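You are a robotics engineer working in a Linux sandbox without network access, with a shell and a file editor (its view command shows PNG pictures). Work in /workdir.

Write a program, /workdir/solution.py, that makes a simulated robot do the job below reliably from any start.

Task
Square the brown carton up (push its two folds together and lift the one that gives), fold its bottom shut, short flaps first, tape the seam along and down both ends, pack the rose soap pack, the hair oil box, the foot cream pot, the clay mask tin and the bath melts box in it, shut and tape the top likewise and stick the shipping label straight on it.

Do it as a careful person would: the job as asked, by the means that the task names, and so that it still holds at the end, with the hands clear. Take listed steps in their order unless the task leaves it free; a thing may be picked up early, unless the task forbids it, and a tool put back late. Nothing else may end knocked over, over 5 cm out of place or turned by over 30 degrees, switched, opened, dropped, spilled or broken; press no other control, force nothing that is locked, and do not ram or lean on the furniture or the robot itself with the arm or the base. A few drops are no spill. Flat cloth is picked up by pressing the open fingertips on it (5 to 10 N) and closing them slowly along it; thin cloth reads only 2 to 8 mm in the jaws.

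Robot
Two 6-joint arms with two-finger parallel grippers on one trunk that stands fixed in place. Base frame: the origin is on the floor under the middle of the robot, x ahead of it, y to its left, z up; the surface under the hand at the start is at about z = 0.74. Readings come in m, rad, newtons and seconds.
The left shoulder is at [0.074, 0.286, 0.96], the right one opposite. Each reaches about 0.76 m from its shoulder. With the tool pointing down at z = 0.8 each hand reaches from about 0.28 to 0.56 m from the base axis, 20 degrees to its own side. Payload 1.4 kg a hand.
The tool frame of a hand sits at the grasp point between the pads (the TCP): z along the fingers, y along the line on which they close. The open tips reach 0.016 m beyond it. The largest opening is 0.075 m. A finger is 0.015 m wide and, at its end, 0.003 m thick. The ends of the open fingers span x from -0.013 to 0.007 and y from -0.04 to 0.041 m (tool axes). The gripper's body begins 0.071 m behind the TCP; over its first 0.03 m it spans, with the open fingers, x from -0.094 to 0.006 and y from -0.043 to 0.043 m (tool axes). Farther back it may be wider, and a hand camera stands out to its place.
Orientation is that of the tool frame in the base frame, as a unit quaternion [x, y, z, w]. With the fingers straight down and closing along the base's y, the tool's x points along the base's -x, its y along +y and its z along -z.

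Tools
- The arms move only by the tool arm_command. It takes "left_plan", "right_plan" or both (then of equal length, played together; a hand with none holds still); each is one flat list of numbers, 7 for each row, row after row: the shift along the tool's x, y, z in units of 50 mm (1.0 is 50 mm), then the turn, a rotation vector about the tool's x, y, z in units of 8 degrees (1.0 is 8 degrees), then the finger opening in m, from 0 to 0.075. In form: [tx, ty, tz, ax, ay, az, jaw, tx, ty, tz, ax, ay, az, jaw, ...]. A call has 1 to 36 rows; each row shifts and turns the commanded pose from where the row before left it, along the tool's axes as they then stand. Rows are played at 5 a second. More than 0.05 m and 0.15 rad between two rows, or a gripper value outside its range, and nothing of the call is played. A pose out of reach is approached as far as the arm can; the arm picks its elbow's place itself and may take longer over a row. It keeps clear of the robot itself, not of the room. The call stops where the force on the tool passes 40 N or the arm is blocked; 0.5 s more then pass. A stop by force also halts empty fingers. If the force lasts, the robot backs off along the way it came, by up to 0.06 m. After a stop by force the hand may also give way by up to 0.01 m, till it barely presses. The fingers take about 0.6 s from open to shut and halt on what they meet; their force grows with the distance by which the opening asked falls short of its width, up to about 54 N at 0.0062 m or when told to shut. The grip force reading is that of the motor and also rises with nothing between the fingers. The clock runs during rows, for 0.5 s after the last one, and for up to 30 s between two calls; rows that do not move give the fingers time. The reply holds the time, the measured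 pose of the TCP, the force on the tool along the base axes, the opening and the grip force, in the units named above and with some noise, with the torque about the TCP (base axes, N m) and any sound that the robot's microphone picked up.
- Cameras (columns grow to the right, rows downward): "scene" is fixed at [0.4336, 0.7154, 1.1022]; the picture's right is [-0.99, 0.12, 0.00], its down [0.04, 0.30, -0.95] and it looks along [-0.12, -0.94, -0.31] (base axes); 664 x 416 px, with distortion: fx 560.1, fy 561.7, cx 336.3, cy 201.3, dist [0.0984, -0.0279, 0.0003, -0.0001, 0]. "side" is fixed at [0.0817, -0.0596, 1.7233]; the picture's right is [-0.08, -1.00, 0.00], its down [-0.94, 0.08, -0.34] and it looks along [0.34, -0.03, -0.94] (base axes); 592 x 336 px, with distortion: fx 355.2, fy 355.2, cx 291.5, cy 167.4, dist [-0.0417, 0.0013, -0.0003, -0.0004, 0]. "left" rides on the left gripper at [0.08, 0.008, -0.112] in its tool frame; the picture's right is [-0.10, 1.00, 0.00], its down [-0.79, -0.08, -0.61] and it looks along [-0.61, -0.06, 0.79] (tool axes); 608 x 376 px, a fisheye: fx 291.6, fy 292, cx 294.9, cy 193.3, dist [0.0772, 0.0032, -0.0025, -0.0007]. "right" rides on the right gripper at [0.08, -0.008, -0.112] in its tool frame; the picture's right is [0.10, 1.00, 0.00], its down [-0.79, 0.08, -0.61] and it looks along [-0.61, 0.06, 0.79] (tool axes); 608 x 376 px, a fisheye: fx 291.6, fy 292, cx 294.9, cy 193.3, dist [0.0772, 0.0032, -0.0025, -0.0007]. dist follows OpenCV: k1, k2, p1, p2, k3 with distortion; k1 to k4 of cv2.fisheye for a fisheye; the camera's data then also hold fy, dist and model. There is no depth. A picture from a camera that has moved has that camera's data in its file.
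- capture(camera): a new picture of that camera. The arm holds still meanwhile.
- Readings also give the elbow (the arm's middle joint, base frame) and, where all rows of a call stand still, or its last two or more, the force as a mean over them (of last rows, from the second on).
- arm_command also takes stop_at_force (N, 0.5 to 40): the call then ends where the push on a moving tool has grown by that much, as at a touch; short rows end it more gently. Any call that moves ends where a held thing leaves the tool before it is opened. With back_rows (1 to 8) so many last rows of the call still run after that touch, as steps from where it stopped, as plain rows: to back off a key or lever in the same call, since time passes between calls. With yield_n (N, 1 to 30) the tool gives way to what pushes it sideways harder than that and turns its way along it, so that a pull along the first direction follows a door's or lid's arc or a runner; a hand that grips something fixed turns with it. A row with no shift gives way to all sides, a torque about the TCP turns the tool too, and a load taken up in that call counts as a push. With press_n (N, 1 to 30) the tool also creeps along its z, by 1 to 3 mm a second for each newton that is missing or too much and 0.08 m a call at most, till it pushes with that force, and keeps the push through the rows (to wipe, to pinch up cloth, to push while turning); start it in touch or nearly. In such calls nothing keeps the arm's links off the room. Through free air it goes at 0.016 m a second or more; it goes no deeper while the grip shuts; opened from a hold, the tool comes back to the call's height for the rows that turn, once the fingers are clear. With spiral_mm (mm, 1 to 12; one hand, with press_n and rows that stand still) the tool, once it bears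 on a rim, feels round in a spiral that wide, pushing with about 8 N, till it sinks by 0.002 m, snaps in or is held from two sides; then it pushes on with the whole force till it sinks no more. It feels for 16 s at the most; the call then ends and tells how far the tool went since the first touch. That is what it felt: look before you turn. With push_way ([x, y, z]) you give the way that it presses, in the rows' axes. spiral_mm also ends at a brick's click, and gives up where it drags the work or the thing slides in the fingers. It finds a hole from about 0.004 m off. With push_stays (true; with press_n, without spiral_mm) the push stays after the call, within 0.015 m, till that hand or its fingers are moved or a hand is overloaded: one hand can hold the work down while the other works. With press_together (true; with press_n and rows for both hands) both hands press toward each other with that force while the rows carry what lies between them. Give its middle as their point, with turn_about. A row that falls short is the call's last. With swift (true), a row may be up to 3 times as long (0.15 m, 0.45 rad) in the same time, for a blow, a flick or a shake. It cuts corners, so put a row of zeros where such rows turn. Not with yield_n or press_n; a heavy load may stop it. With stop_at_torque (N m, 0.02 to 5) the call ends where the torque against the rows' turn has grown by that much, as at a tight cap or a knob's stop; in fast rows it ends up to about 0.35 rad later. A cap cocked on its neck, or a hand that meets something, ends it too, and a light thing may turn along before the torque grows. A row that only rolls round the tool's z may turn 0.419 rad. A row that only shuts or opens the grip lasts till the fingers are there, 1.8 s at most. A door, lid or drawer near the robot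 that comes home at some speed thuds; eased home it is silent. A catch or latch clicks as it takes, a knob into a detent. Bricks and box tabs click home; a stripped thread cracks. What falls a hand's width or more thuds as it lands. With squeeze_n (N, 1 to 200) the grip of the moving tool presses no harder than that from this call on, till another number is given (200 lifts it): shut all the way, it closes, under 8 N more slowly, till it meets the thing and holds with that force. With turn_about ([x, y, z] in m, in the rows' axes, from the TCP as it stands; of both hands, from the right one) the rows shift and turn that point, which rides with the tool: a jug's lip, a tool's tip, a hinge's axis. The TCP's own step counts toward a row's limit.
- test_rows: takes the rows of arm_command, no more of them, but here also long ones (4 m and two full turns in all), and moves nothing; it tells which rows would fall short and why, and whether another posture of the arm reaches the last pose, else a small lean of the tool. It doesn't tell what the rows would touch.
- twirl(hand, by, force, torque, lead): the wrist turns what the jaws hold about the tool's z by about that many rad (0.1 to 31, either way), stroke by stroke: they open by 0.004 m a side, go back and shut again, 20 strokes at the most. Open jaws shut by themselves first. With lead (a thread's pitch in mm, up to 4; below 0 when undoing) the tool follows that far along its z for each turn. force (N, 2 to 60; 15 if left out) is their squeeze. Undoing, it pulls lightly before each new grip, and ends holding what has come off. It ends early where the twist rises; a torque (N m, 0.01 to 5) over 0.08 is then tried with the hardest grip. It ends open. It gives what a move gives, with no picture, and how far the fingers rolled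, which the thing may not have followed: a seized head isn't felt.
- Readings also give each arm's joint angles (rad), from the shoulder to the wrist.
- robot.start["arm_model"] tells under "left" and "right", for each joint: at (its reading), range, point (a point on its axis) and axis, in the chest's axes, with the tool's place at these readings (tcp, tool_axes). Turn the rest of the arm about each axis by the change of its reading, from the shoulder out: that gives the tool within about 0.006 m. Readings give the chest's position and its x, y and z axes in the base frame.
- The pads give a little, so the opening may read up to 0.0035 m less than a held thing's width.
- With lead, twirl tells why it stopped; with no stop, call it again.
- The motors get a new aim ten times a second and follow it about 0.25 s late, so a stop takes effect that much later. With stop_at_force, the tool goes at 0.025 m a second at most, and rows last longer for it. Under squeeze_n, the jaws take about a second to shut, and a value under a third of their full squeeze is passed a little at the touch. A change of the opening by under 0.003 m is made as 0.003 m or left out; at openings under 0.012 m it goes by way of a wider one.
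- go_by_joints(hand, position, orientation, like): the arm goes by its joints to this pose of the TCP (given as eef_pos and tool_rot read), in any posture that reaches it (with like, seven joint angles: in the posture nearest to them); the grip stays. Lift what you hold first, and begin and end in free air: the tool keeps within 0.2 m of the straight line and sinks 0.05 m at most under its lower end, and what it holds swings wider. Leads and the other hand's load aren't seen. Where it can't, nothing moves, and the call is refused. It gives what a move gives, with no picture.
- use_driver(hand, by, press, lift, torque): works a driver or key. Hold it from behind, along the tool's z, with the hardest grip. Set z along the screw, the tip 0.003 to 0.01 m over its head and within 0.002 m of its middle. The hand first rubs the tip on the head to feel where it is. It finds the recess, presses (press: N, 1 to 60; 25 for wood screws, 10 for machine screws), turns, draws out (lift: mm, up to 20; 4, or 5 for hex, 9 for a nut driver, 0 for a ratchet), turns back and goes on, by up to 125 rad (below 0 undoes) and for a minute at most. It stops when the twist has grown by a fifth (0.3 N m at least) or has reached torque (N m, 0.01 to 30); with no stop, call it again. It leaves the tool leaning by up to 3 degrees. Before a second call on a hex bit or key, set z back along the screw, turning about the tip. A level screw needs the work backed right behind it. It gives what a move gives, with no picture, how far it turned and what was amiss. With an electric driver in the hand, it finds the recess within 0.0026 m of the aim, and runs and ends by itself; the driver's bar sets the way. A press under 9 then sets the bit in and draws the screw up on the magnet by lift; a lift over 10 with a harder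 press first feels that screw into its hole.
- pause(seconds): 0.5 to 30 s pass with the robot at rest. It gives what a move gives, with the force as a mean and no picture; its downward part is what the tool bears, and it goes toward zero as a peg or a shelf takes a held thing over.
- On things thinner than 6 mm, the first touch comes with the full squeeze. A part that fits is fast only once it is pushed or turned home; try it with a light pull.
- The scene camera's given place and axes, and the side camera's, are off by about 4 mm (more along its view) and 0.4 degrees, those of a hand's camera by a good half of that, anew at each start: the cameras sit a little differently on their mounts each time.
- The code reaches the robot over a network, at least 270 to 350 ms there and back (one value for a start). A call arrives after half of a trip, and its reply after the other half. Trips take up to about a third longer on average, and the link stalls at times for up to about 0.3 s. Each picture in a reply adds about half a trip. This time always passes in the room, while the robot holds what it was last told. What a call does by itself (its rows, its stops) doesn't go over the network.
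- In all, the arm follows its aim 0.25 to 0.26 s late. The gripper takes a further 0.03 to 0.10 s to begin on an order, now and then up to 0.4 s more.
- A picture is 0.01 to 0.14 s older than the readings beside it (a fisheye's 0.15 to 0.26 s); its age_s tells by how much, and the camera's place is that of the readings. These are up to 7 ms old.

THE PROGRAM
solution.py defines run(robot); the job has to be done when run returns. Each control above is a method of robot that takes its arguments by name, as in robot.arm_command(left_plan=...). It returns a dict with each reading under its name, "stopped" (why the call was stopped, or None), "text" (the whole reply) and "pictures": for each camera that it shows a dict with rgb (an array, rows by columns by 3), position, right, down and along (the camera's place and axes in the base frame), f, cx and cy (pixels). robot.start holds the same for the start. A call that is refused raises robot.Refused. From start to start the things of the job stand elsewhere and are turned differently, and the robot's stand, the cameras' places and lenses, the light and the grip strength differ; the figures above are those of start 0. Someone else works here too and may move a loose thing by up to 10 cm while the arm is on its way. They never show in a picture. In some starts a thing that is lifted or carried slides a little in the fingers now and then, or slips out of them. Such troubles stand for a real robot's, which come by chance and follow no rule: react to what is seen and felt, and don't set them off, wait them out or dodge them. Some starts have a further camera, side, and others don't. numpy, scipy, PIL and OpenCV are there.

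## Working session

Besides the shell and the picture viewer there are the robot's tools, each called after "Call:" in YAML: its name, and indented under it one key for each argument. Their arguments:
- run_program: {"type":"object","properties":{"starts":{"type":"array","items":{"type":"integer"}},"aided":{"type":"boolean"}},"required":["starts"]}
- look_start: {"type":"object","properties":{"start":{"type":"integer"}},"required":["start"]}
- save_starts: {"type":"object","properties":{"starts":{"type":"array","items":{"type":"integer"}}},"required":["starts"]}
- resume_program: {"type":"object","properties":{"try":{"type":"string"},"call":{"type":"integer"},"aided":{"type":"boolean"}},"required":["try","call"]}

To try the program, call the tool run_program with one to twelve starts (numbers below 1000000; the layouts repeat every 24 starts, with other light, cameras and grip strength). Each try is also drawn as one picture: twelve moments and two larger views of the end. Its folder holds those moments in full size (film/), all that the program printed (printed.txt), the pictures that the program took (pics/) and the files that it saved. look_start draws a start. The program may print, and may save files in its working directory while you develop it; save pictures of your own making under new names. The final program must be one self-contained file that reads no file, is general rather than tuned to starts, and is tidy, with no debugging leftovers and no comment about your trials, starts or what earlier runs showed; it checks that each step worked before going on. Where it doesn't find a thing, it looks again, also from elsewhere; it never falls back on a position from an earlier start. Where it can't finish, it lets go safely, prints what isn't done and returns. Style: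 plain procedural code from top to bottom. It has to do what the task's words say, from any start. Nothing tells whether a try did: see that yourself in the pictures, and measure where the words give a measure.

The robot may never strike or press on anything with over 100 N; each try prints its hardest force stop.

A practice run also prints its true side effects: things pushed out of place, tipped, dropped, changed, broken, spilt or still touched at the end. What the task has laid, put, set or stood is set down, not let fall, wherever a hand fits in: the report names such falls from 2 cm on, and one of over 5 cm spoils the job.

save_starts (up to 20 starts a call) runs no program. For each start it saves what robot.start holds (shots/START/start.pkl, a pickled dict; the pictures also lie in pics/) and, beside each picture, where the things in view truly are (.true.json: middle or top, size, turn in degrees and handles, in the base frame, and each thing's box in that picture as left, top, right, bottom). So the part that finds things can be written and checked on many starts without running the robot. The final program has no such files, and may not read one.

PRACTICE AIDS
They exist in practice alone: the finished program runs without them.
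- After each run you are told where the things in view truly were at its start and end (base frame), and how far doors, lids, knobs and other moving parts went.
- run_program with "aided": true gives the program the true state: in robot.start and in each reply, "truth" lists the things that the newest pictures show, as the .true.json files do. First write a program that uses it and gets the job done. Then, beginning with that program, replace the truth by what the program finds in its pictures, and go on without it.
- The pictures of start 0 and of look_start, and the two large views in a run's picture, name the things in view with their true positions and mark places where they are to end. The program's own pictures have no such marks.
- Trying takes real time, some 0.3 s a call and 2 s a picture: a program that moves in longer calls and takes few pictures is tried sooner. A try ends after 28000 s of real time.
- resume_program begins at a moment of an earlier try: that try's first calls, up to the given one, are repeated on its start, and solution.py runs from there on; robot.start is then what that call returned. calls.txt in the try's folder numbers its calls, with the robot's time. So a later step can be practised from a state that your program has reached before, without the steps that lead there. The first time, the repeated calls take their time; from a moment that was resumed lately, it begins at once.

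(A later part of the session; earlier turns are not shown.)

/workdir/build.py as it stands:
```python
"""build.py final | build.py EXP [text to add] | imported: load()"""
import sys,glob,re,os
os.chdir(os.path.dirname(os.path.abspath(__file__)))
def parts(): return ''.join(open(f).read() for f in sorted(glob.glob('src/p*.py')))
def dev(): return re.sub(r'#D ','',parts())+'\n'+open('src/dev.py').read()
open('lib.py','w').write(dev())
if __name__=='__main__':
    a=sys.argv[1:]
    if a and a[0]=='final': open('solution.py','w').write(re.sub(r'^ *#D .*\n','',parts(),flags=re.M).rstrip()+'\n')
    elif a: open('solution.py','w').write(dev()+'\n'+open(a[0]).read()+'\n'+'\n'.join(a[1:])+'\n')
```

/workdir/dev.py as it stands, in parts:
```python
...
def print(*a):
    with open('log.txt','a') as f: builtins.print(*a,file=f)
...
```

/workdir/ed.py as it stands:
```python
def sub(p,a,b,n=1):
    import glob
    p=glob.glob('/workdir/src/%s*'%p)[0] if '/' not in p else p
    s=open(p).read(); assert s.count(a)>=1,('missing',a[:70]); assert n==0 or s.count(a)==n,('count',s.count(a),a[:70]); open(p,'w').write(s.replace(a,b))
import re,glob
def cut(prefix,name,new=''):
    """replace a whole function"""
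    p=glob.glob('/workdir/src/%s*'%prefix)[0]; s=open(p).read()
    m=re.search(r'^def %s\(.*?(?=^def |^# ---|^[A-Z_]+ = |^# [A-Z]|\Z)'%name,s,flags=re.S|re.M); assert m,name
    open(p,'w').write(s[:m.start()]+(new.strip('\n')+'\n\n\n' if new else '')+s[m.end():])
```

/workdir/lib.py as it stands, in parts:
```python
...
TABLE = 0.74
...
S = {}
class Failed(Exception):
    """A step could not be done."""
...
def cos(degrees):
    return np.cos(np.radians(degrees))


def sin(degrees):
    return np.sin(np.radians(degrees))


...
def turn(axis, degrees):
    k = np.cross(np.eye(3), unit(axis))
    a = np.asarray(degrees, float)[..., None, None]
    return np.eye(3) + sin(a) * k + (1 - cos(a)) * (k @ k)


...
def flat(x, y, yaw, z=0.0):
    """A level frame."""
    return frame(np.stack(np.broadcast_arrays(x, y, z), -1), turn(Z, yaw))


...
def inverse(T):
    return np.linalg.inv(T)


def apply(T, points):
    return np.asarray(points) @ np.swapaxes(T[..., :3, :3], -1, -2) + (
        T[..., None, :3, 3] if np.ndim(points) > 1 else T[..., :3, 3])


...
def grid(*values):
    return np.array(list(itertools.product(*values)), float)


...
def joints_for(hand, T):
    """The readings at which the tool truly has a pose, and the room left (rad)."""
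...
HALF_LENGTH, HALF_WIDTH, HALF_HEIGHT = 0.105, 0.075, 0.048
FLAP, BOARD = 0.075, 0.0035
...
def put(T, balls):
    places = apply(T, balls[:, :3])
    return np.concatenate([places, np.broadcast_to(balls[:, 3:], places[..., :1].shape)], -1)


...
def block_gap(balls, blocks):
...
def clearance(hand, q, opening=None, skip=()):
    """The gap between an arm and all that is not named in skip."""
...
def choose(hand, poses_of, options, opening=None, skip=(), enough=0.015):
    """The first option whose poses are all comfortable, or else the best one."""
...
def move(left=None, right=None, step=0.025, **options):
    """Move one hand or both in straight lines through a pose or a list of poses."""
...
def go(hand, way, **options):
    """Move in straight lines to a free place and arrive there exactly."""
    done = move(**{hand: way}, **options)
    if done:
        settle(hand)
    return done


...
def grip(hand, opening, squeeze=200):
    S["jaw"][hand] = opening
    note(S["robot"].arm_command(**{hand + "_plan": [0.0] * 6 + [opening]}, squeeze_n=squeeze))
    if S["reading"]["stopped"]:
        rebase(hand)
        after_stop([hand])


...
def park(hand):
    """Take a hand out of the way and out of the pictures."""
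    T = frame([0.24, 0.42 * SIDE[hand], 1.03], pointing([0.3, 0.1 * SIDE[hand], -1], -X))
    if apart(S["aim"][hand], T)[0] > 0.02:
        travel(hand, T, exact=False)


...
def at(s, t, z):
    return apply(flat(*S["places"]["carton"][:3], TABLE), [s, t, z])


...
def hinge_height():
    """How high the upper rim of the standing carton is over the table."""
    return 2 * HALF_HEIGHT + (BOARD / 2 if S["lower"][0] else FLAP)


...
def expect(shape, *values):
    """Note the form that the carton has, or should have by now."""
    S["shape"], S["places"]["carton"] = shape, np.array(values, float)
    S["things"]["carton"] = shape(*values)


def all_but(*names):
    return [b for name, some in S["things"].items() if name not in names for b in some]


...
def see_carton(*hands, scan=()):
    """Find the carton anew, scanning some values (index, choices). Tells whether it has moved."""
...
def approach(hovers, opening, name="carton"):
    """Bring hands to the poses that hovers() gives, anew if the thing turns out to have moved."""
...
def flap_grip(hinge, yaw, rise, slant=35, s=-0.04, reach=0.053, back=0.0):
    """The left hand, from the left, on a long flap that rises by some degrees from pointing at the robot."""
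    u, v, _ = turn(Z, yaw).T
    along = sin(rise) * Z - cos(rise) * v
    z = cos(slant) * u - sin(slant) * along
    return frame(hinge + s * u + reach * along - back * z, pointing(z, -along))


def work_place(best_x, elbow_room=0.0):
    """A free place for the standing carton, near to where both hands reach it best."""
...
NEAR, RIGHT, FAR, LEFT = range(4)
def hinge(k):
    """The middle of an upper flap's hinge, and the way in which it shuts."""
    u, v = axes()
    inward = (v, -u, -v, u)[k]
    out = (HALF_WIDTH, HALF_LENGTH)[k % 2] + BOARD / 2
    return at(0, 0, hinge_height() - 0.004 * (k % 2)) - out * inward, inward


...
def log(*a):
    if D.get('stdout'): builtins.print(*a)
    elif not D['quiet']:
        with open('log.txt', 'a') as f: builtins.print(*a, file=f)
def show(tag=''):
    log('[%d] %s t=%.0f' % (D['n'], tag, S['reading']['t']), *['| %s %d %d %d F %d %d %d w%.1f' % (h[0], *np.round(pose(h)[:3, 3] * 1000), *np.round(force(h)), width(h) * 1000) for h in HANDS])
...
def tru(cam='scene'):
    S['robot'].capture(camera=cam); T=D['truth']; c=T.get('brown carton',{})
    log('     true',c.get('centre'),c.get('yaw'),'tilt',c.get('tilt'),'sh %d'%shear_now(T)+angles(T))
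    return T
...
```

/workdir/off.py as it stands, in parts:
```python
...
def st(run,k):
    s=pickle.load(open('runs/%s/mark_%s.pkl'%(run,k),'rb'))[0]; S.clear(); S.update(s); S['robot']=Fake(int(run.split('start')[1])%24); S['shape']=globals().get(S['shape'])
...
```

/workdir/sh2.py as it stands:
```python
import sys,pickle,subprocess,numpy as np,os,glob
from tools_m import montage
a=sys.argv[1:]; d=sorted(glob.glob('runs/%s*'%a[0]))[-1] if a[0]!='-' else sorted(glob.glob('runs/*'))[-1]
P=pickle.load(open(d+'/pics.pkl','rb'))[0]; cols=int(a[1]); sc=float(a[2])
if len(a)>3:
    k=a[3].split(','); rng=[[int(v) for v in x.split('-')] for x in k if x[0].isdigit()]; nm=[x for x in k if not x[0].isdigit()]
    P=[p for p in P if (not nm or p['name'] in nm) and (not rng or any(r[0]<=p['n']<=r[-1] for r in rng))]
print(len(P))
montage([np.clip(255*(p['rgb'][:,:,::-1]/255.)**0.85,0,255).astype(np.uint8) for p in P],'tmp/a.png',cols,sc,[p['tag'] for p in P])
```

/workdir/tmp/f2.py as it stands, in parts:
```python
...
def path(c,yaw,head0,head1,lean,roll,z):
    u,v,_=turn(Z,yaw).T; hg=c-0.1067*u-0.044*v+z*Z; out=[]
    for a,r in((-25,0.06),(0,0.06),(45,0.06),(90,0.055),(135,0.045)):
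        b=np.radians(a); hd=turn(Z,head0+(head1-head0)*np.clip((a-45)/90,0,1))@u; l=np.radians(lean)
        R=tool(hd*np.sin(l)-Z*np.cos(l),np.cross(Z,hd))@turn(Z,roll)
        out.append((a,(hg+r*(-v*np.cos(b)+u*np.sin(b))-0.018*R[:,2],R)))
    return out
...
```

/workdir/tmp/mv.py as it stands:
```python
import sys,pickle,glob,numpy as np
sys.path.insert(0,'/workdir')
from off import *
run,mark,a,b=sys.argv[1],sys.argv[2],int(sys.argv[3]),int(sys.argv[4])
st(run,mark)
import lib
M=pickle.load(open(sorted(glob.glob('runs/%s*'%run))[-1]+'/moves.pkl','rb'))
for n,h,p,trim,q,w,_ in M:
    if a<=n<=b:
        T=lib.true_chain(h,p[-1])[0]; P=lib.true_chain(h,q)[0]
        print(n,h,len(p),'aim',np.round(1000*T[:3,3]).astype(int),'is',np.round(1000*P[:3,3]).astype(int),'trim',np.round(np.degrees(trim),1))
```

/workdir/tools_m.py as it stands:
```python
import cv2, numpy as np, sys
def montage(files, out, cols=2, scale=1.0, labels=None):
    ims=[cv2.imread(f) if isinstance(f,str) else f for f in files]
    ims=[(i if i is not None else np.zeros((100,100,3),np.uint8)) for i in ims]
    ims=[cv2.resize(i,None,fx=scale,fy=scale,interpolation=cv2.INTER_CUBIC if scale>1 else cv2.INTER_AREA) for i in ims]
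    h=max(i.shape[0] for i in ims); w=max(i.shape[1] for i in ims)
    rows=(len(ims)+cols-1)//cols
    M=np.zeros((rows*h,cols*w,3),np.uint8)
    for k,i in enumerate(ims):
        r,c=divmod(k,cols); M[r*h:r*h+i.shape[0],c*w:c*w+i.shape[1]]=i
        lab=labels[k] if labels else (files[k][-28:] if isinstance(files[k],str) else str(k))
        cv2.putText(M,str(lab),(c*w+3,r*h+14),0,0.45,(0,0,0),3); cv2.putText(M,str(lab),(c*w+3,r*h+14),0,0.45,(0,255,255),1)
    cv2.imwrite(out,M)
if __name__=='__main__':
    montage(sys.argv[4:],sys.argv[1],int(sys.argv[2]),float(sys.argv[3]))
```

```bash
cd /workdir; grep -v "^travel\|roll \|calibrate\|choose" runs/114_start114/log.txt | awk "/^== 1 /{p=1} p" | cut -c1-150 | head -70; echo; grep -v "^travel\|roll \|calibrate\|held [0-9]" runs/114_start107/log.txt | awk "/^== 4 /{p=1} p" | cut -c1-170 | head -30; grep -n "gun" runs/114_start107/log.txt | head -5 | cut -c1-200
```

```text
== 1 at call 57 t=184 bring the goods within reach
   seen [  0.423  -0.256 -89.985] 0.72  sh 0
   13 N gap 3.9
   16 N gap 18.2
   seen [  0.423  -0.252 -90.294  18.574] 0.79  sh 0
== crack2 at call 85 t=255 
   seen [  0.423  -0.252 -90.406  18.134] 0.78  sh 0
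   [94] STOPPED touch
[98] 99 t=278 | l 405 -128 753 F -2 3 5 w0.0 | r 422 -335 888 F -4 -2 3 w0.0
[99] pressed t=280 | l 405 -128 753 F -1 3 3 w0.0 | r 420 -336 885 F 2 -1 12 w0.0
[100] left off t=282 | l 409 -85 874 F 0 -2 -2 w0.0 | r 418 -331 880 F -1 -1 5 w0.0
[102] deep t=290 | l 243 419 1031 F 1 -1 1 w0.0 | r 419 -260 849 F -3 -3 1 w0.0
   seen [  0.431  -0.234 -89.568  88.326] 0.63  sh 0
== 2 at call 109 t=316 square the carton up
   seen [  0.429  -0.241 -89.683  89.436] 0.72  sh 0
   [119] STOPPED stopped in row 2 (left hand): the held thing left the tool; the commanded pose is now the measured o
[123] pinch t=347 | l 334 -206 921 F 0 -1 -1 w3.3 | r 242 -420 1029 F 0 0 0 w0.0
part 0.7
[124] hanging t=351 | l 446 -144 1030 F -5 4 -3 w3.1 | r 242 -420 1029 F 0 1 1 w0.0
[126] down t=354 | l 426 -146 978 F 0 0 7 w3.1 | r 242 -420 1029 F -1 -1 0 w0.0
   seen [  0.372  -0.212 -61.293  85.211   3.124  -5.201  -4.558  -0.22 ] 0.31  sh 0
   searched [  0.369  -0.201 -59.93   77.525   2.165  -5.904  -1.898   0.138] 0.35  sh 0
   seen [  0.37   -0.208 -60.968  87.458   6.08   -5.137  -4.526   5.495] 0.27  sh 0
   searched [  0.369  -0.211 -66.697  82.818   8.347   2.169 -12.835   1.689] 0.28  sh 0
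   seen [  0.369  -0.207 -61.218  87.125   5.497 -11.723  -4.434   4.214] 0.27  sh 0
   searched [  0.369  -0.208 -61.387  86.304   6.235 -12.425  -5.102   5.534] 0.28  sh 0
[137] down t=385 | l 432 -141 979 F 3 0 8 w3.1 | r 240 -420 1030 F 1 0 0 w0.0
   seen [  0.368  -0.18  -58.777  82.193   8.092  -2.452  -2.955   0.485] 0.42  sh 0
   searched [  0.368  -0.18  -58.777  82.193   8.092  -2.452  -2.955   0.485] 0.42  sh 0
   seen [  0.379  -0.198 -58.607  84.667   8.382   0.048  -0.801   4.626] 0.29  sh 0
   searched [  0.379  -0.198 -58.607  84.667   8.382   0.048  -0.801   4.626] 0.29  sh 0
   seen [  0.382  -0.208 -58.241  88.913   3.557   4.397  -3.179   7.945] 0.20  sh 0
   searched [  0.377  -0.179 -61.23   74.664  -0.905  -7.235  -3.74    3.861] 0.29  sh 0
TROUBLE [146] the carton has not stood up
   seen [  0.378  -0.202 -53.571  65.689  22.841   2.9     0.502   0.619] 0.21  sh 0
   searched [  0.376  -0.135 -60.478  75.692  52.077  -1.399 -36.046  -5.3  ] 0.32  sh 0
   seen [  0.372  -0.211 -58.52   66.125  -9.847   5.05   -5.959  -3.767] 0.21  sh 0
   searched [  0.417  -0.193 -13.721  76.363  -0.032  12.723  11.661   2.048] 0.24  sh 0
   seen [  0.372  -0.208 -63.863  98.326  19.346  -5.73    0.095  13.542] 0.22  sh 0
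   searched [ 0.393 -0.208 14.083 90.743 -5.84  -1.519  1.33  23.645] 0.24  sh 0
TROUBLE [163] the carton is not seen
   seen [  0.419  -0.236 -87.759  82.279] 0.15  sh 0
   searched [  0.367  -0.198 -90.16   72.594] 0.26  sh 0
   seen [  0.448  -0.231 -95.77   92.843] 0.24  sh 0
   searched [  0.448  -0.231 -95.77   92.843] 0.24  sh 0
   seen [  0.444  -0.227 -93.272  93.264] 0.20  sh 0
   searched [ 0.353 -0.196 -4.622 96.374] 0.20  sh 0
TROUBLE [177] the carton is not seen
   seen [  0.346  -0.215 -59.215  72.578   1.771  -0.026   2.284  -2.281] 0.78  sh 0
   seen [  0.347  -0.212 -58.989  71.991   0.043  -2.411   5.15   -0.127] 0.66  sh 0
   seen [  0.352  -0.227 -61.985  72.063  -0.038  -0.41    3.196  -0.703] 0.67  sh 0
   seen [  0.352  -0.229 -62.701  72.365   0.607   1.679   3.177  -1.842] 0.61  sh 0
   seen [  0.357  -0.243 -64.688  72.402  -0.211  -0.707   2.501  -0.232] 0.68  sh 0
   seen [  0.358  -0.243 -65.071  72.74   -0.355  -0.119   4.067  -0.789] 0.61  sh 0
TROUBLE [214] a long flap cannot be gripped
   seen [  0.362  -0.258 -66.71   72.289  -0.731  -1.166   2.598  -0.038] 0.79  sh 0
   seen [  0.362  -0.257 -66.727  72.664  -0.644  -1.683   3.007   0.069] 0.66  sh 0
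   seen [  0.365  -0.271 -68.518  72.714  -0.238  -1.255   0.609   0.162] 0.66  sh 0
   seen [  0.366  -0.271 -68.616  72.78   -0.78   -1.583  -1.715  -2.846] 0.64  sh 0
   seen [  0.367  -0.285 -70.599  71.314  -0.519  -0.153  -0.668  -0.991] 0.67  sh 0
   seen [  0.368  -0.285 -70.692  70.862  -1.139  -0.773  -0.068  -8.526] 0.73  sh 0
TROUBLE [254] a long flap cannot be gripped
   seen [  0.369  -0.297 -72.401  71.097  -1.304  -0.611   1.367   0.057] 0.75  sh 0
   seen [  0.369  -0.298 -72.305  71.572  -0.676  -0.095  -1.033  -1.627] 0.67  sh 0
   seen [  0.371  -0.312 -74.671  70.631  -0.335   0.304  -0.267  -8.896] 0.70  sh 0
   seen [  0.371  -0.312 -74.578  70.389  -0.344   0.37   -0.887  -1.756] 0.67  sh 0
   seen [  0.372  -0.326 -76.692  70.657   0.102   0.842  -0.848  -2.204] 0.68  sh 0
   seen [  0.372  -0.326 -76.676  70.037  -0.16    0.437  -0.804  -2.183] 0.69  sh 0
TROUBLE [293] a long flap cannot be gripped

== 4 at call 238 t=532 fold the long bottom flaps
[243] astride t=550 | l 329 -83 917 F -1 0 17 w69.9 | r 361 -204 1030 F 1 0 0 w0.0
   seen [  0.387  -0.161 -53.768  90.273  90.896  91.902  92.178  90.036] 0.81  sh 0
choose right viewing [ 0.  0. 35.] ease 0.027
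   seen gun [ 0.67  -0.568  9.302] edges 0.58 
   seen gun [ 0.67  -0.568  9.306] edges 0.58 
   seen gun [ 0.667 -0.574  6.181] 0.54 
choose right taking [20.    0.06  0.05] ease 0.013
   seen gun [ 0.671 -0.568  9.508] edges 0.71 
== ready5 at call 263 t=578 
   seen gun [ 0.619 -0.474 29.268] edges 0.74 
   [273] STOPPED stopped in row 1 (right hand): the held thing left the tool; the commanded pose is now the measured 
TROUBLE [276] a thing has slipped from the fingers
   seen [  0.388  -0.164 -53.523  90.237  52.296  92.148  51.937  84.63 ] 0.78  sh 0
[286] astride t=630 | l 333 -91 918 F 0 1 17 w69.9 | r 241 -420 1031 F 1 -1 0 w0.0
   seen [  0.389  -0.164 -54.153  89.316  91.495  91.661  90.325  83.59 ] 0.82  sh 0
choose right viewing [ 0.  0. 35.] ease 0.027
   seen gun [ 0.624 -0.468 32.823] edges 0.12 
   seen gun [ 0.629 -0.457 32.425] edges 0.14 
   seen gun [ 0.609 -0.507 53.122] 0.14 
   seen gun [ 0.601 -0.492 61.748] 0.14 
choose right viewing [ 0.  0. 35.] ease 0.027
   seen gun [ 0.625 -0.461 33.917] edges 0.11 
   seen gun [ 0.622 -0.493 27.322] edges 0.11 
   seen gun [ 0.606 -0.5   57.216] 0.12 
   seen gun [ 0.618 -0.542 36.296] 0.15 
choose right viewing [ 0.  0. 35.] ease 0.027
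   seen gun [ 0.624 -0.472 31.054] edges 0.08 
   seen gun [ 0.629 -0.45  33.013] edges 0.11 
   seen gun [ 0.607 -0.502 56.003] 0.13 
46:found gun [ 0.671 -0.564 11.123] 0.62 
95:[144] begun t=368 | l 421 -98 967 F 0 0 4 w2.5 | r 411 -248 960 F 3 0 1 w2.5
123:   seen gun [ 0.67  -0.568  9.302] edges 0.58 
124:   seen gun [ 0.67  -0.568  9.306] edges 0.58 
125:   seen gun [ 0.667 -0.574  6.181] 0.54 
```

View /workdir/runs/114_start107/film.png

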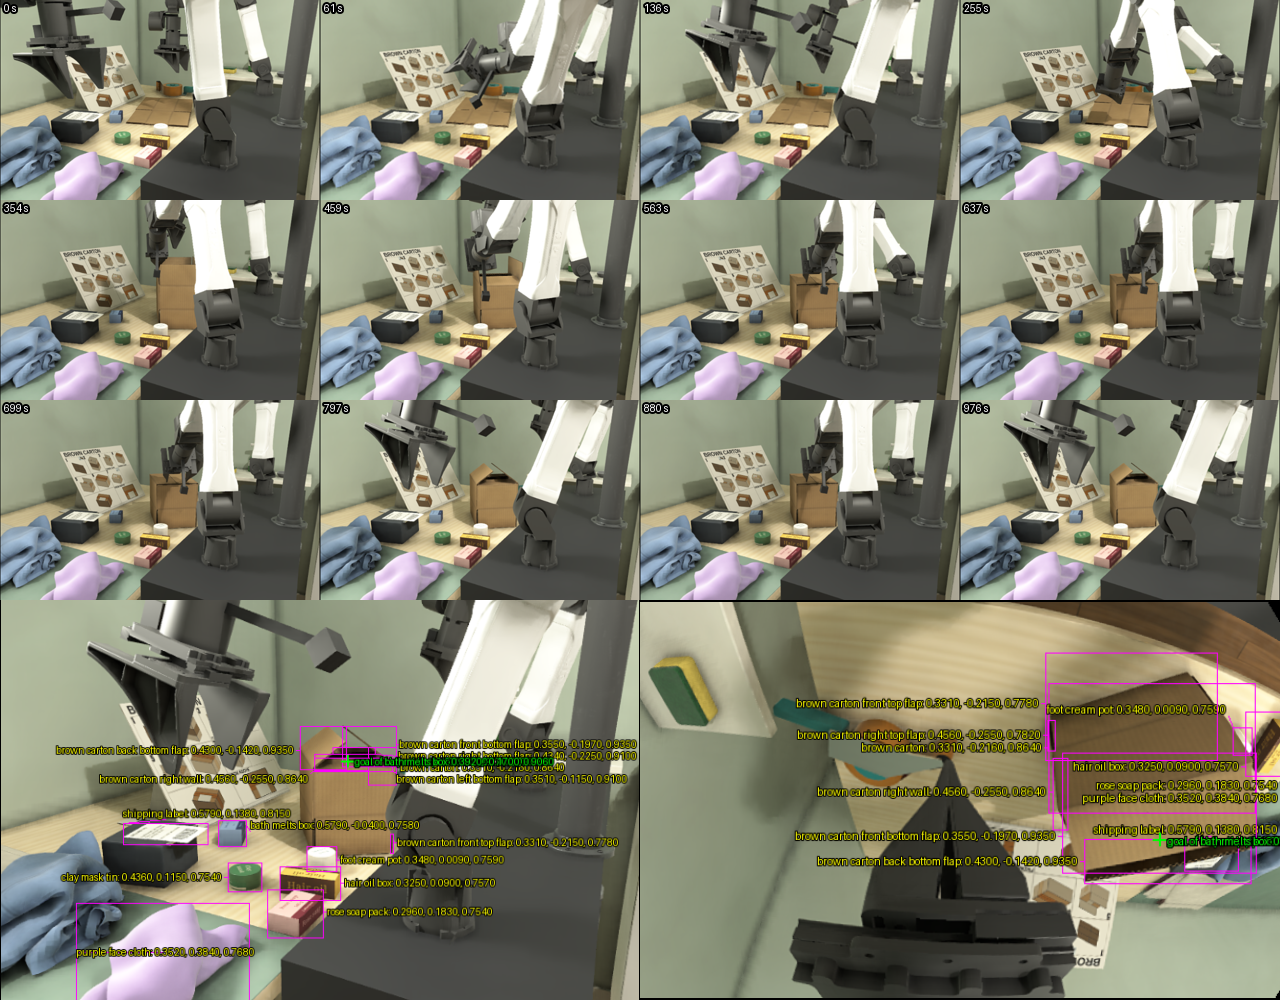

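```bash
cd /workdir; python3 sh2.py 114_start107 3 0.75 right,262-305; sed -n 262,278p runs/114_start107/calls.txt; python3 tmp/mv.py 114_start107 ready5 263 280; grep -n "def gun_blocks" -B3 -A22 src/p6_things.py;  grep -n "def look_of" -A60 src/p6_things.py
```

```text
6
262 576.9 s arm_command
263 578.4 s arm_command
264 585.6 s arm_command
265 586.0 s capture
266 586.5 s capture
267 587.0 s capture
268 589.8 s arm_command
269 591.0 s arm_command
270 592.3 s arm_command
271 593.8 s arm_command
272 595.5 s arm_command
273 597.1 s arm_command
274 598.1 s go_by_joints
275 599.2 s go_by_joints
276 600.9 s arm_command
277 602.1 s arm_command
278 603.6 s arm_command
263 right 3 aim [ 417 -550  815] is [ 417 -550  816] trim [-0.1 -0.4  0.1  0.9 -0.6 -1. ]
264 right 30 aim [ 434 -540  852] is [ 434 -538  859] trim [-0.1 -0.4  0.1  0.9 -0.6 -1. ]
268 right 8 aim [ 436 -541  762] is [ 434 -536  769] trim [-0.1 -0.4  0.1  0.9 -0.6 -1. ]
269 right 2 aim [ 436 -541  762] is [ 437 -541  764] trim [-0.1  0.3  0.1 -0.6  0.3  0.1]
270 right 2 aim [ 436 -541  762] is [ 437 -543  762] trim [-0.1  0.4  0.  -0.4  0.5  0.2]
272 right 4 aim [ 436 -541  862] is [ 437 -546  856] trim [-0.1  0.4  0.  -0.4  0.5  0.2]
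273 right 29 aim [ 513 -319 1126] is [ 442 -540  865] trim [-0.1  0.4  0.  -0.4  0.5  0.2]
276 left 4 aim [301 -39 870] is [329 -83 917] trim [ 0.1 -0.1  0.2 -0.2  0.3 -0.3]
278 left 3 aim [278  -9 917] is [281 -13 918] trim [ 0.1 -0.1  0.2 -0.2  0.3 -0.3]
279 left 20 aim [ 240  420 1030] is [ 240  422 1029] trim [ 0.1 -0.1  0.2 -0.2  0.3 -0.3]
280 right 21 aim [ 240 -420 1030] is [ 242 -420 1031] trim [0. 0. 0. 0. 0. 0.]
50-            block((-0.022, 0.085), (-0.06, 0.06), (0, 0.074), T)]
51-
52-
53:def gun_blocks(x, y, yaw):
54-    """Roll, handle and roller of the tape gun that lies with its roller at (x, y)."""
55-    T = flat(x, y, yaw, GUN_HEIGHT)
56-    return [block((-0.157, -0.049), (0.006, 0.114), (-0.024, 0.024), T, True),
57-            block((-0.29, -0.163), (0.0205, 0.0425), (-0.016, 0.018), T),
58-            block((-0.012, 0.012), (-0.012, 0.012), (-0.024, 0.024), T, True)]
59-
60-
61-def card_blocks(x, y, yaw):
62-    """The instruction card that leans at the back of the table, and the room behind it."""
63-    T = flat(x, y, yaw, TABLE)
64-    return [block((0, 0.003), (-0.21, 0.21), (0, 0.3), T @ frame(R=turn(Y, 27))),
65-            block((0.01, 0.3), (-0.21, 0.21), (0, 0.02), T)]
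66-
67-
68-def room_blocks(edge, right, left):
69-    """The shelf to the right of the table, and what may lie on the next table to its left."""
70-    return [block((-0.5, 1.2), (-1.2, right - 0.015), (0, 1.05)),
71-            block((edge + 0.05, 1.2), (left + 0.07, 1.2), (0, TABLE + 0.05))]
72-
73-
74-def ring(x, y, z, along, across, n=10):
75-    angles = np.arange(n) * 360 / n
79:def look_of(name):
80-    """A thing's shape, its coloured parts, and the headings (from, to, step) it may have."""
81-    if name == "carton":
82-        return flat_carton, [(filling(flat_carton(0, 0, 0)[2:]), CARD, 1)], (-130, -45, 12)
83-    if name == "card":
84-        before = np.vstack([grid([-0.02], np.linspace(-0.2, 0.2, 7), [TABLE]),
85-                            grid([0, 0.03], [-0.24, 0.24], [TABLE])])
86-        return (lambda x, y, yaw: card_blocks(x, y, yaw)[:1],
87-                [(filling(card_blocks(0, 0, 0)[:1], 5), PAPER, 0.7), (before, WOOD, 0.3)],
88-                (-30, 31, 10))
89-    if name == "gun":
90-        top = GUN_HEIGHT + 0.024
91-        return gun_blocks, [(filling(gun_blocks(0, 0, 0)[1:2], 3), TEAL, 0.4),
92-                            (ring(-0.103, 0.06, top, 0.022, 0.022, 6), TEAL, 0.3),
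93-                            (ring(-0.103, 0.06, top, 0.046, 0.046), TAPE, 0.3)], (-50, 70, 10)
94-    if name == "label":
95-        label, feeder = feeder_blocks(0, 0, 0)
96-        return (lambda x, y, yaw: feeder_blocks(x, y, yaw)[:1],
97-                [(filling([label]), PAPER, 0.5), (filling([feeder], 3), SLATE + PAPER, 0.3),
98-                 (ring(0.03, 0, TABLE + 0.02, 0.05, 0.05), SLATE, 0.2)], (-60, 70, 15))
99-    (length, across, height), is_round, colours = GOODS[name]
100-    around = ring(0, 0, TABLE, 0.6 * length + 0.025, 0.6 * across + 0.025)
101-    body = filling(good_blocks(name, 0, 0, 0), 3)
102-    if is_round:
103-        body = np.vstack([ring(0, 0, TABLE + height, r * length, r * length, 8) for r in (0.2, 0.42)])
104-    return (lambda x, y, yaw: good_blocks(name, x, y, yaw), [(body, colours, 0.65), (around, WOOD, 0.35)],
105-            (0, 1, 0) if is_round else (0, 180, 30))
106-
107-
108-def locate(name, pics, xs, ys, count=3):
109-    """The best place of a thing within ranges of x and y, and how well it fits there."""
110-    shape, parts, (first, last, step) = look_of(name)
111-    cover = [b for other, some in S["things"].items() if other != name for b in some]
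112-    middle = np.mean([T[:3, 3] for T, _, _ in shape(0, 0, 0)], 0)
113-
114-    def taken(places):
115-        return block_gap(put(flat(*places.T), np.array([[*middle, 0.017]])), cover) < 0
116-
117-    pitch = 0.02 if name in GOODS else 0.03
118-    places = grid(np.arange(*xs, pitch), np.arange(*ys, pitch), np.arange(first, last, step or 1))
119-    places, best = places[~taken(places) | taken(places).all()], (-1.0, None)
120-    starts = search(pics, parts, places, (pitch, pitch, step), count)
121-    if last == 180:
122-        (x, y, yaw), colour = starts[0]
123-        starts += [((x + along * cos(yaw), y + along * sin(yaw), yaw + more), colour)
124-                   for along, more in ((0, -22), (0, 22), (0, 90), (0.012, 0), (-0.012, 0))]
125-    elif name in GOODS:
126-        starts += [(starts[0][0] + off, starts[0][1]) for off in ring(0, 0, 0, 0.014, 0.014, 4)]
127-    for place, colour in starts:
128-        place, share, _ = fit(pics, shape, place, (0.015, 0.015, step or 0.01), cover,
129-                              (12, 8, 5, 3, 2.5))
130-        odd = taken(place) if name in GOODS else not first - 8 < place[2] < last
131-        quality = min(colour, 0.4) * 2.5 * share * (0.5 if odd else 1)
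132-        best = max(best, (quality, place), key=lambda each: each[0])
133-    return best[1], best[0]
134-
135-
136-def table_edge(pics):
137-    """How far ahead the table begins."""
138-    xs = np.arange(0.1, 0.5, 0.004)
139-    lines = grid(xs, np.arange(-0.5, 0.15, 0.02), [TABLE]).reshape(len(xs), -1, 3)
```

View /workdir/tmp/a.png

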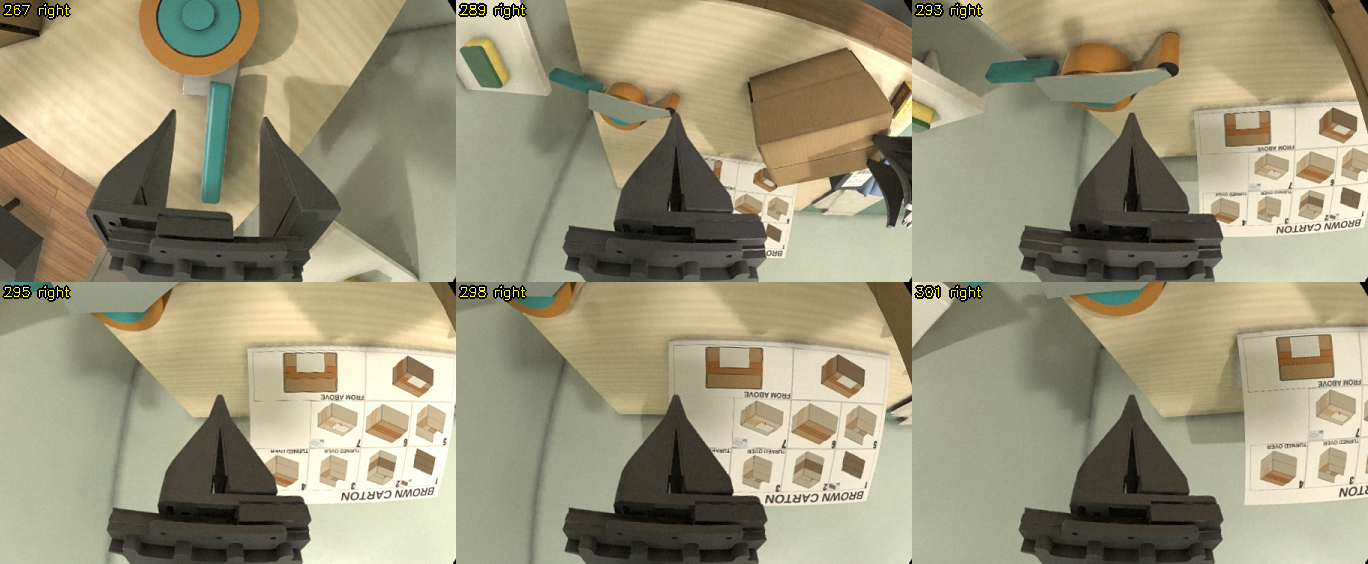

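```bash
cd /workdir; python3 sh2.py 114_start114 3 0.7 127-150; cat > g90.py <<'E'
from off import *
import os
for run in sorted(glob.glob('runs/11[134]_start*')):
    run=run[5:]
    for k,args in ((2,(0.38,)),(6,(0.42,0.08))):
        if not os.path.exists('runs/%s/mark_%d.pkl'%(run,k)): continue
        st(run,k); wp=work_place(*args)
        floor = grid(np.linspace(-0.11, 0.11, 23), np.linspace(-0.08, 0.08, 17), [TABLE + 0.02], [0])
        balls = put(flat(*wp), floor)
        g=sorted((round(1000*float(block_gap(balls,b).min())),n) for n,b in S['things'].items() if n!='carton')[:2]
        rel=[np.round(1000*apply(inverse(flat(*wp)),S['places'][n]*[1,1,0])[:2]).astype(int).tolist() for _,n in g]
        if g[0][0]<35: print(run,k,wp.round(2),g,rel,'from',S['places']['carton'][:3].round(2))
E
OMP_NUM_THREADS=1 python3 g90.py; grep -h "down t=" runs/11[34]*/log.txt | awk '{print $8,$10,$11,$12}' | tr '\n' '|'
```

```text
11
111_start55 2 [  0.39  -0.2  -58.  ] [(24, 'foot cream pot'), (46, 'clay mask tin')] [[-159, 77], [-183, 0]] from [  0.44  -0.18 -86.2 ]
111_start67 2 [  0.44  -0.22 -58.  ] [(21, 'foot cream pot'), (59, 'bath melts box')] [[-156, -4], [-170, 146]] from [  0.46  -0.23 -87.07]
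111_start70 2 [  0.4   -0.22 -58.  ] [(25, 'foot cream pot'), (26, 'hair oil box')] [[-160, 27], [-109, 146]] from [  0.44  -0.25 -78.94]
113_start74 2 [  0.43  -0.22 -58.  ] [(23, 'hair oil box'), (74, 'foot cream pot')] [[-182, 63], [-174, 156]] from [  0.43  -0.19 -93.18]
113_start76 2 [  0.38  -0.21 -58.  ] [(27, 'bath melts box'), (52, 'foot cream pot')] [[-145, 119], [-187, 30]] from [  0.43  -0.23 -91.9 ]
113_start77 2 [  0.4   -0.21 -58.  ] [(27, 'clay mask tin'), (85, 'bath melts box')] [[-143, 123], [-57, 196]] from [  0.49  -0.19 -91.78]
113_start78 2 [  0.45  -0.18 -54.  ] [(24, 'foot cream pot'), (103, 'bath melts box')] [[-158, 54], [-227, 130]] from [  0.53  -0.13 -87.17]
113_start85 2 [  0.38  -0.18 -58.  ] [(23, 'label'), (25, 'bath melts box')] [[-133, 153], [-159, 40]] from [  0.33  -0.24 -88.35]
113_start85 6 [  0.43  -0.21 -58.  ] [(25, 'card'), (29, 'label')] [[169, 63], [-185, 127]] from [  0.42  -0.17 -56.16]
113_start89 2 [  0.37  -0.21 -58.  ] [(22, 'label'), (34, 'rose soap pack')] [[-89, 160], [-188, 40]] from [  0.32  -0.26 -98.83]
113_start89 6 [  0.4   -0.24 -54.  ] [(19, 'label'), (51, 'card')] [[-119, 160], [207, 61]] from [  0.39  -0.21 -53.39]
113_start90 2 [  0.39  -0.21 -58.  ] [(28, 'clay mask tin'), (28, 'foot cream pot')] [[-142, 125], [-163, -9]] from [  0.43  -0.24 -88.16]
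113_start93 6 [  0.41  -0.18 -58.  ] [(33, 'gun'), (139, 'card')] [[235, 87], [87, 257]] from [  0.4   -0.15 -49.82]
113_start95 2 [  0.47  -0.22 -54.  ] [(16, 'foot cream pot'), (30, 'clay mask tin')] [[-151, -16], [-114, 137]] from [   0.53   -0.23 -106.48]
114_start100 2 [  0.39  -0.2  -58.  ] [(24, 'bath melts box'), (49, 'foot cream pot')] [[-157, 89], [-184, 17]] from [  0.43  -0.23 -90.04]
114_start102 2 [  0.45  -0.18 -54.  ] [(24, 'foot cream pot'), (103, 'bath melts box')] [[-159, 54], [-227, 130]] from [  0.53  -0.13 -90.7 ]
114_start103 2 [  0.39  -0.2  -58.  ] [(23, 'foot cream pot'), (46, 'clay mask tin')] [[-158, 77], [-183, 0]] from [  0.44  -0.18 -85.44]
114_start107 2 [  0.38  -0.17 -58.  ] [(34, 'foot cream pot'), (119, 'hair oil box')] [[-169, 68], [-250, 92]] from [  0.45  -0.14 -75.83]
114_start109 2 [  0.37  -0.18 -58.  ] [(24, 'bath melts box'), (31, 'label')] [[32, 139], [-128, 161]] from [  0.33  -0.24 -89.57]
114_start114 2 [  0.38  -0.21 -58.  ] [(23, 'foot cream pot'), (32, 'clay mask tin')] [[-158, -2], [-137, 133]] from [  0.43  -0.23 -89.57]
114_start118 2 [  0.4   -0.22 -58.  ] [(25, 'foot cream pot'), (44, 'hair oil box')] [[-160, 28], [-132, 157]] from [  0.44  -0.25 -79.54]
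114_start119 2 [  0.47  -0.22 -54.  ] [(16, 'foot cream pot'), (29, 'clay mask tin')] [[-151, -17], [-114, 135]] from [   0.53   -0.23 -104.84]
964 2 -2 6|838 -2 2 2|888 2 -1 5|972 0 1 9|837 -1 0 0|897 2 1 7|965 1 -3 4|837 -1 1 1|894 2 -1 6|965 2 -2 4|836 -2 3 2|892 3 -4 1|963 2 -2 5|840 -3 3 2|890 4 -2 3|965 1 -1 5|837 -2 1 1|894 1 0 7|968 3 -2 4|840 2 0 0|892 2 -2 5|965 2 -1 4|836 1 0 -1|901 2 -2 4|967 1 1 8|837 -1 2 1|895 0 2 7|965 2 -2 3|837 2 0 0|893 2 -2 3|971 0 2 9|835 -1 2 1|897 1 0 8|976 4 -2 10|963 1 -1 4|837 -2 2 3|896 4 -4 3|965 3 -4 3|837 -4 4 2|893 4 -4 2|966 1 -1 4|837 0 1 0|896 2 -1 6|966 1 -2 5|836 1 2 0|892 2 -2 4|965 1 -2 5|837 -4 4 1|895 2 -1 4|968 2 -1 4|837 -2 2 2|898 1 0 8|967 2 -3 7|970 2 0 5|840 -1 2 1|897 0 2 9|972 1 -1 6|839 0 2 2|898 1 0 9|978 0 0 7|979 3 0 8|966 2 -1 4|838 1 0 0|896 0 1 6|967 1 -2 2|835 0 1 0|893 2 -3 4|
```

View /workdir/tmp/a.png

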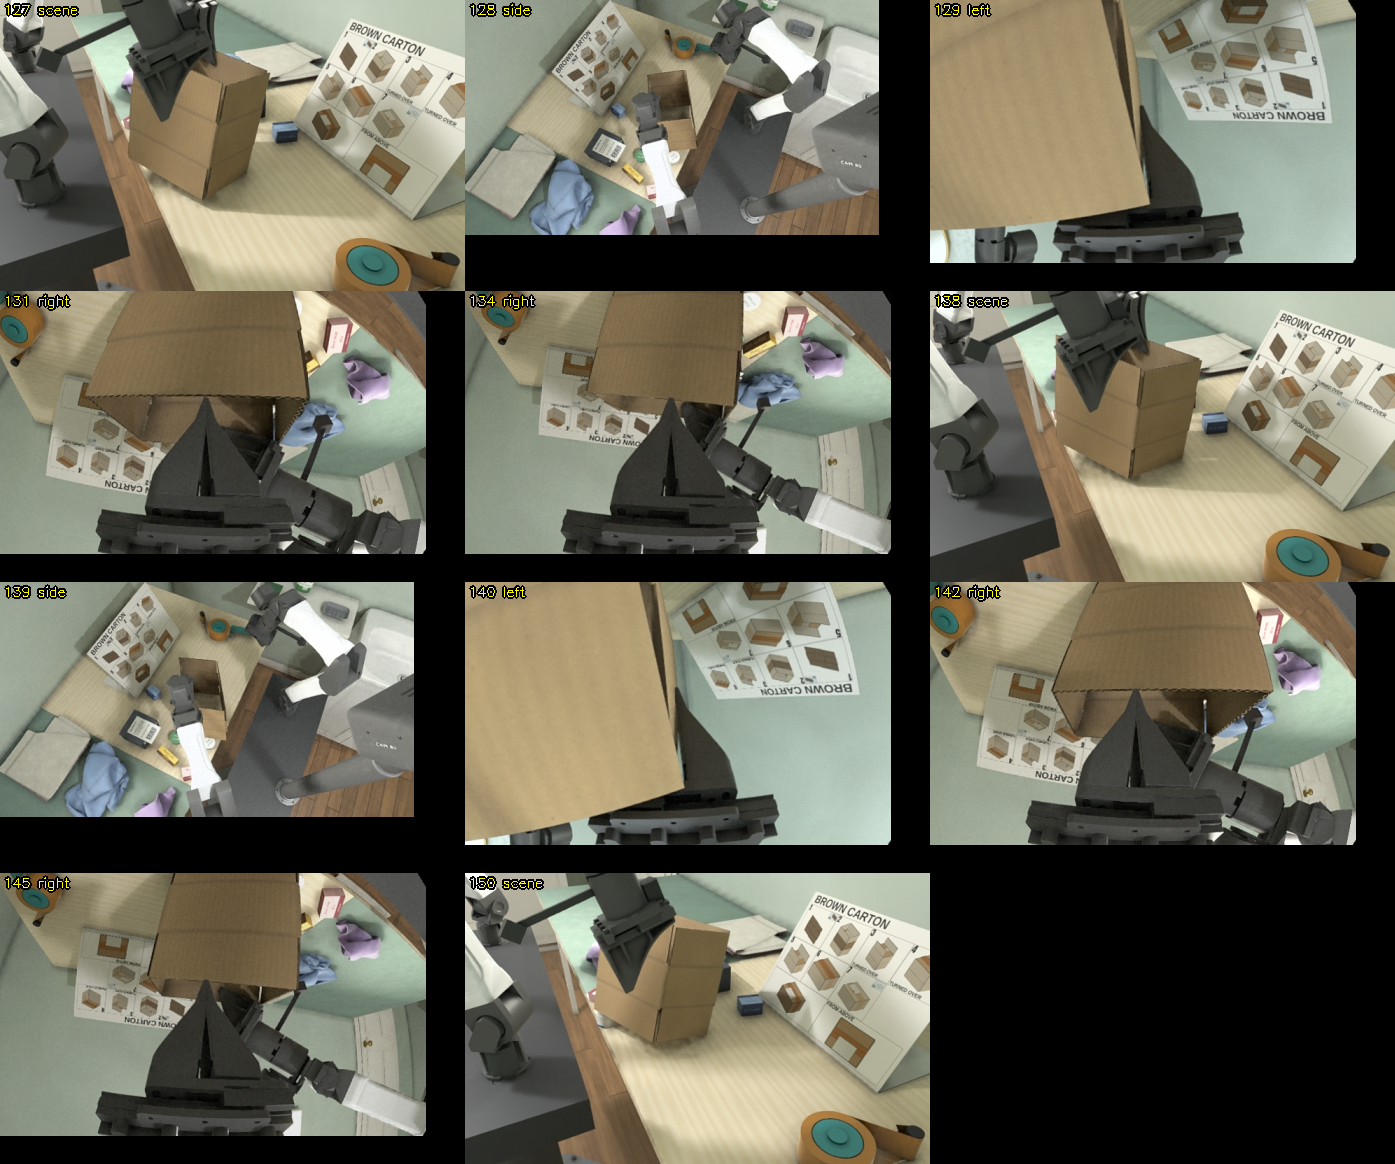

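```bash
cd /workdir; cat exp/upto.py; cat > e1.py <<'E'
from ed import sub,cut
cut('p9b_','stand_up','''def stand_up(x, y, yaw):
    """Take the lying carton by its upper flap, let it hang from that and set it down."""
    S["work place"], how = np.array([x, y, yaw]), []

    def grip_at(rise, slant, drop=0.0, back=0.0):
        shear = S["places"]["carton"][3]
        height = 0.005 + 0.15 * sin(shear) - drop * 0.053 * sin(rise)
        return flap_grip(at(0.15 * cos(shear), -HALF_HEIGHT, height), S["places"]["carton"][2],
                         rise, slant, back=back)

    def gripping(*way):
        return [grip_at(*way, 1, 0.09), grip_at(*way, 1), grip_at(*way)]

    def hovers():
        how[:] = choose("left", gripping, grid([25, 32, 40], [35, 28, 42]), 0.07, ("carton",), 0.012)[0]
        return {"left": grip_at(*how, 1, 0.09)}

    park("right")
    approach(hovers, 0.07)
    rise, slant = how
    go("left", grip_at(*how, 1))
    for opening, drop in ((0.04, 0.5), (0.012, 0)):
        S["jaw"]["left"] = opening
        move(left=grip_at(*how, drop), step=0.006)
    grip("left", 0.0)
    #D show("pinch"); tru()
    *_, first, shear = before = S["places"]["carton"]
    start = at(0.15 * cos(shear), -HALF_HEIGHT, 0.005 + 0.15 * sin(shear))
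    end = apply(flat(x, y, yaw, TABLE), [0.075 * cos(shear), HALF_WIDTH + BOARD / 2, hinge_height()])

    def lift(part):
        high = (1 - part) * at(0.15 * cos(shear), 0, hinge_height() + 0.074) + part * (end + 0.074 * Z)
        return [flap_grip(start + (high - start) * k + 0.02 * sin(180 * k) * Z,
                          first + (yaw - first) * part * k, rise + (110 - rise) * k, slant)
                for k in np.linspace(0.125, 1, 8)]

    part = next((part for part in (0, 0.35, 0.7)
                 if joints_for("left", np.array(lift(part)))[1].min() > 0.08), 1)
    move(left=lift(part), step=0.02)
    #D log("part", part); show("hanging"); tru()
    S["other form"] = lying, *before
    for tipped, shift in ((20, 0), (5, 0.025)):
        way = shift * turn(Z, yaw)[:, 0]
        set_carton_down(end + way, yaw, slant, tipped)
        #D show("down"); tru()
        expect(standing, x + way[0], y + way[1], yaw, shear, 0, 0, 0, 0)
        with contextlib.suppress(Failed):
            see_carton("left")
            del S["other form"]
            return
    raise Failed("the carton has not stood up")
''')
sub('p9b_','''def stand_up(x, y, yaw):''','''def set_carton_down(end, yaw, slant, tipped):
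    """The hanging carton's foot swings to the left. Near things on that side, bring it in from the right."""
    u = turn(Z, yaw)[:, 0]
    beside = put(flat(*end[:2], yaw), grid([-0.13], np.linspace(-0.17, 0, 9), [TABLE + 0.02], [0.03]))
    aside = block_gap(beside, all_but("carton")) < 0
    #D log("   aside", aside)
    steps = [(0.06, 1, aside), (0.03, 0.65, aside), (0.016, 0.37, aside), (0.01, 0.25, 0), (0, 0, 0)]
    poses = [flap_grip(end + up * Z + 0.025 * off * u, yaw, 90 + part * tipped, slant - 9 * off)
             for up, part, off in steps]
    move(left=poses[0], step=0.02)
    move(left=poses[1:], step=0.012)


def stand_up(x, y, yaw):''')
sub('p9c_','''    return flap_grip(hinge(k)[0], S["places"]["carton"][2], rise, slant, -0.095, 0.047, back)
''','''    *_, yaw, shear = S["places"]["carton"][:4]
    skew = HALF_WIDTH * cos(shear) * (k == FAR and abs(shear - 90) > 5)
    return flap_grip(hinge(k)[0], yaw, rise, slant, skew - 0.095, 0.047, back)
''')
E
python3 e1.py; python3 build.py; OMP_NUM_THREADS=1 timeout 570 python3 dry.py 23 18 6 22 2 | cut -c1-300; cat > g90.py <<'E'
from off import *
import os
for run in ('113_start95','114_start114','114_start102','114_start118','113_start74','111_start67','114_start103'):
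    st(run,2); x,y,yaw=work_place(0.38); u=turn(Z,yaw)[:,0]
    end = apply(flat(x, y, yaw, TABLE), [0, HALF_WIDTH + BOARD / 2, hinge_height()])
    beside = put(flat(*end[:2], yaw), grid([-0.13], np.linspace(-0.17, 0, 9), [TABLE + 0.02], [0.03]))
    for slant in (35,42):
      steps = [(0.06, 1, 1), (0.03, 0.65, 1), (0.016, 0.37, 1), (0.01, 0.25, 0), (0, 0, 0),(0.06,1,0)]
      P=np.array([flap_grip(end + up * Z + 0.025 * off * u, yaw, 90 + part * 20, slant - 9 * off) for up, part, off in steps])
      q,room=joints_for('left',P)
      print(run,slant,block_gap(beside, all_but("carton")).round(3),room.round(2),clearance('left',q,0.0,('carton','arm')).round(3))
E
OMP_NUM_THREADS=1 python3 g90.py; grep -h "choose left gripping" runs/114*/log.txt | sort | uniq -c | cut -c1-60 | awk '{print $5,$6}' | sort | uniq -c
```

```text
whole=run
def run(robot):
    global attempt
    del JOB[UPTO+1:]
    if ONCE:
        def attempt(step,*what):
            try: bring_back(); return step(*what)
            except (Failed,S['robot'].Refused) as e: log("TROUBLE [%d]" % D["n"], e); tru(); raise
    try: whole(robot)
    finally: save_pics()
23 t=1118  g:melts 0.006 sh-r, p:soap 0.015 sh-l, p:oil 0.008 sh-l, p:cream 0.008 sh-l, p:mask 0.014 dr-l, p:mask 0.016 sh-l | crack_open l:mask-7; lean_over l:mask-4; stand_up lspare0; bend_short_flap arms-22; grip_short_flap arms-23; shut_empty arms9
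18 t=953  p:melts 0.009 sh-r | bend_short_flap arms-22; grip_short_flap arms-23; shut_empty arms8
6 t=1018  p:oil 0.014 sh-l, p:mask 0.017 sh-l | bend_short_flap arms-22; grip_short_flap arms-23; shut_empty arms8 rroom-3; grip_gun rroom-2; let_gun_go rroom-3
22 t=1058  g:melts 0.008 sh-r, g:mask 0.006 sh-r, g:oil 0.014 dr-l, p:soap 0.018 sh-l, p:oil 0.013 sh-l | bend_short_flap arms-22; grip_short_flap arms-23; shut_empty arms8; take_good l:label-6; shift_gun rspare6; let_gun_go rspare6
2 t=1064  g:cream 0.018 sh-r, g:soap 0.017 dr-l, p:oil 0.017 sh-l, p:mask 0.017 sh-r, p:melts 0.014 dr-r, p:melts 0.011 sh-r | crack_open l:oil1; bend_short_flap arms-22; grip_short_flap arms-23; shut_empty arms8; drag_good rspare4
113_start95 35 -0.033 [0.16 0.3  0.38 0.29 0.36 0.  ] [0.027 0.027 0.027 0.027 0.027 0.027]
113_start95 42 -0.033 [-0.13  0.03  0.11  0.01  0.08 -0.3 ] [0.027 0.027 0.027 0.027 0.027 0.027]
114_start114 35 -0.026 [0.82 0.97 1.05 0.95 1.02 0.66] [0.03 0.03 0.03 0.03 0.03 0.03]
114_start114 42 -0.026 [0.53 0.69 0.78 0.66 0.74 0.35] [0.03 0.03 0.03 0.03 0.03 0.03]
114_start102 35 -0.026 [0.5  0.65 0.74 0.65 0.73 0.33] [0.029 0.029 0.029 0.029 0.029 0.029]
114_start102 42 -0.026 [0.21 0.38 0.47 0.36 0.44 0.03] [0.029 0.029 0.029 0.029 0.029 0.029]
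114_start118 35 -0.025 [0.44 0.59 0.67 0.59 0.66 0.28] [0.031 0.031 0.031 0.031 0.031 0.031]
114_start118 42 -0.025 [ 0.16  0.32  0.41  0.3   0.38 -0.02] [0.031 0.031 0.031 0.031 0.031 0.031]
113_start74 35 -0.025 [0.25 0.4  0.49 0.4  0.48 0.09] [0.031 0.031 0.031 0.031 0.031 0.031]
113_start74 42 -0.025 [-0.04  0.13  0.22  0.12  0.21 -0.22] [0.031 0.031 0.031 0.031 0.031 0.031]
111_start67 35 -0.029 [0.34 0.49 0.57 0.49 0.57 0.17] [0.03 0.03 0.03 0.03 0.03 0.03]
111_start67 42 -0.029 [ 0.05  0.21  0.31  0.2   0.29 -0.13] [0.03 0.03 0.03 0.03 0.03 0.03]
114_start103 35 -0.027 [0.71 0.86 0.95 0.85 0.93 0.53] [0.028 0.028 0.028 0.028 0.028 0.028]
114_start103 42 -0.027 [0.42 0.58 0.67 0.56 0.64 0.23] [0.028 0.028 0.028 0.028 0.028 0.028]
      7 [25. 35.]
      1 [32. 42.]
      1 [40. 28.]
      6 [40. 35.]
```

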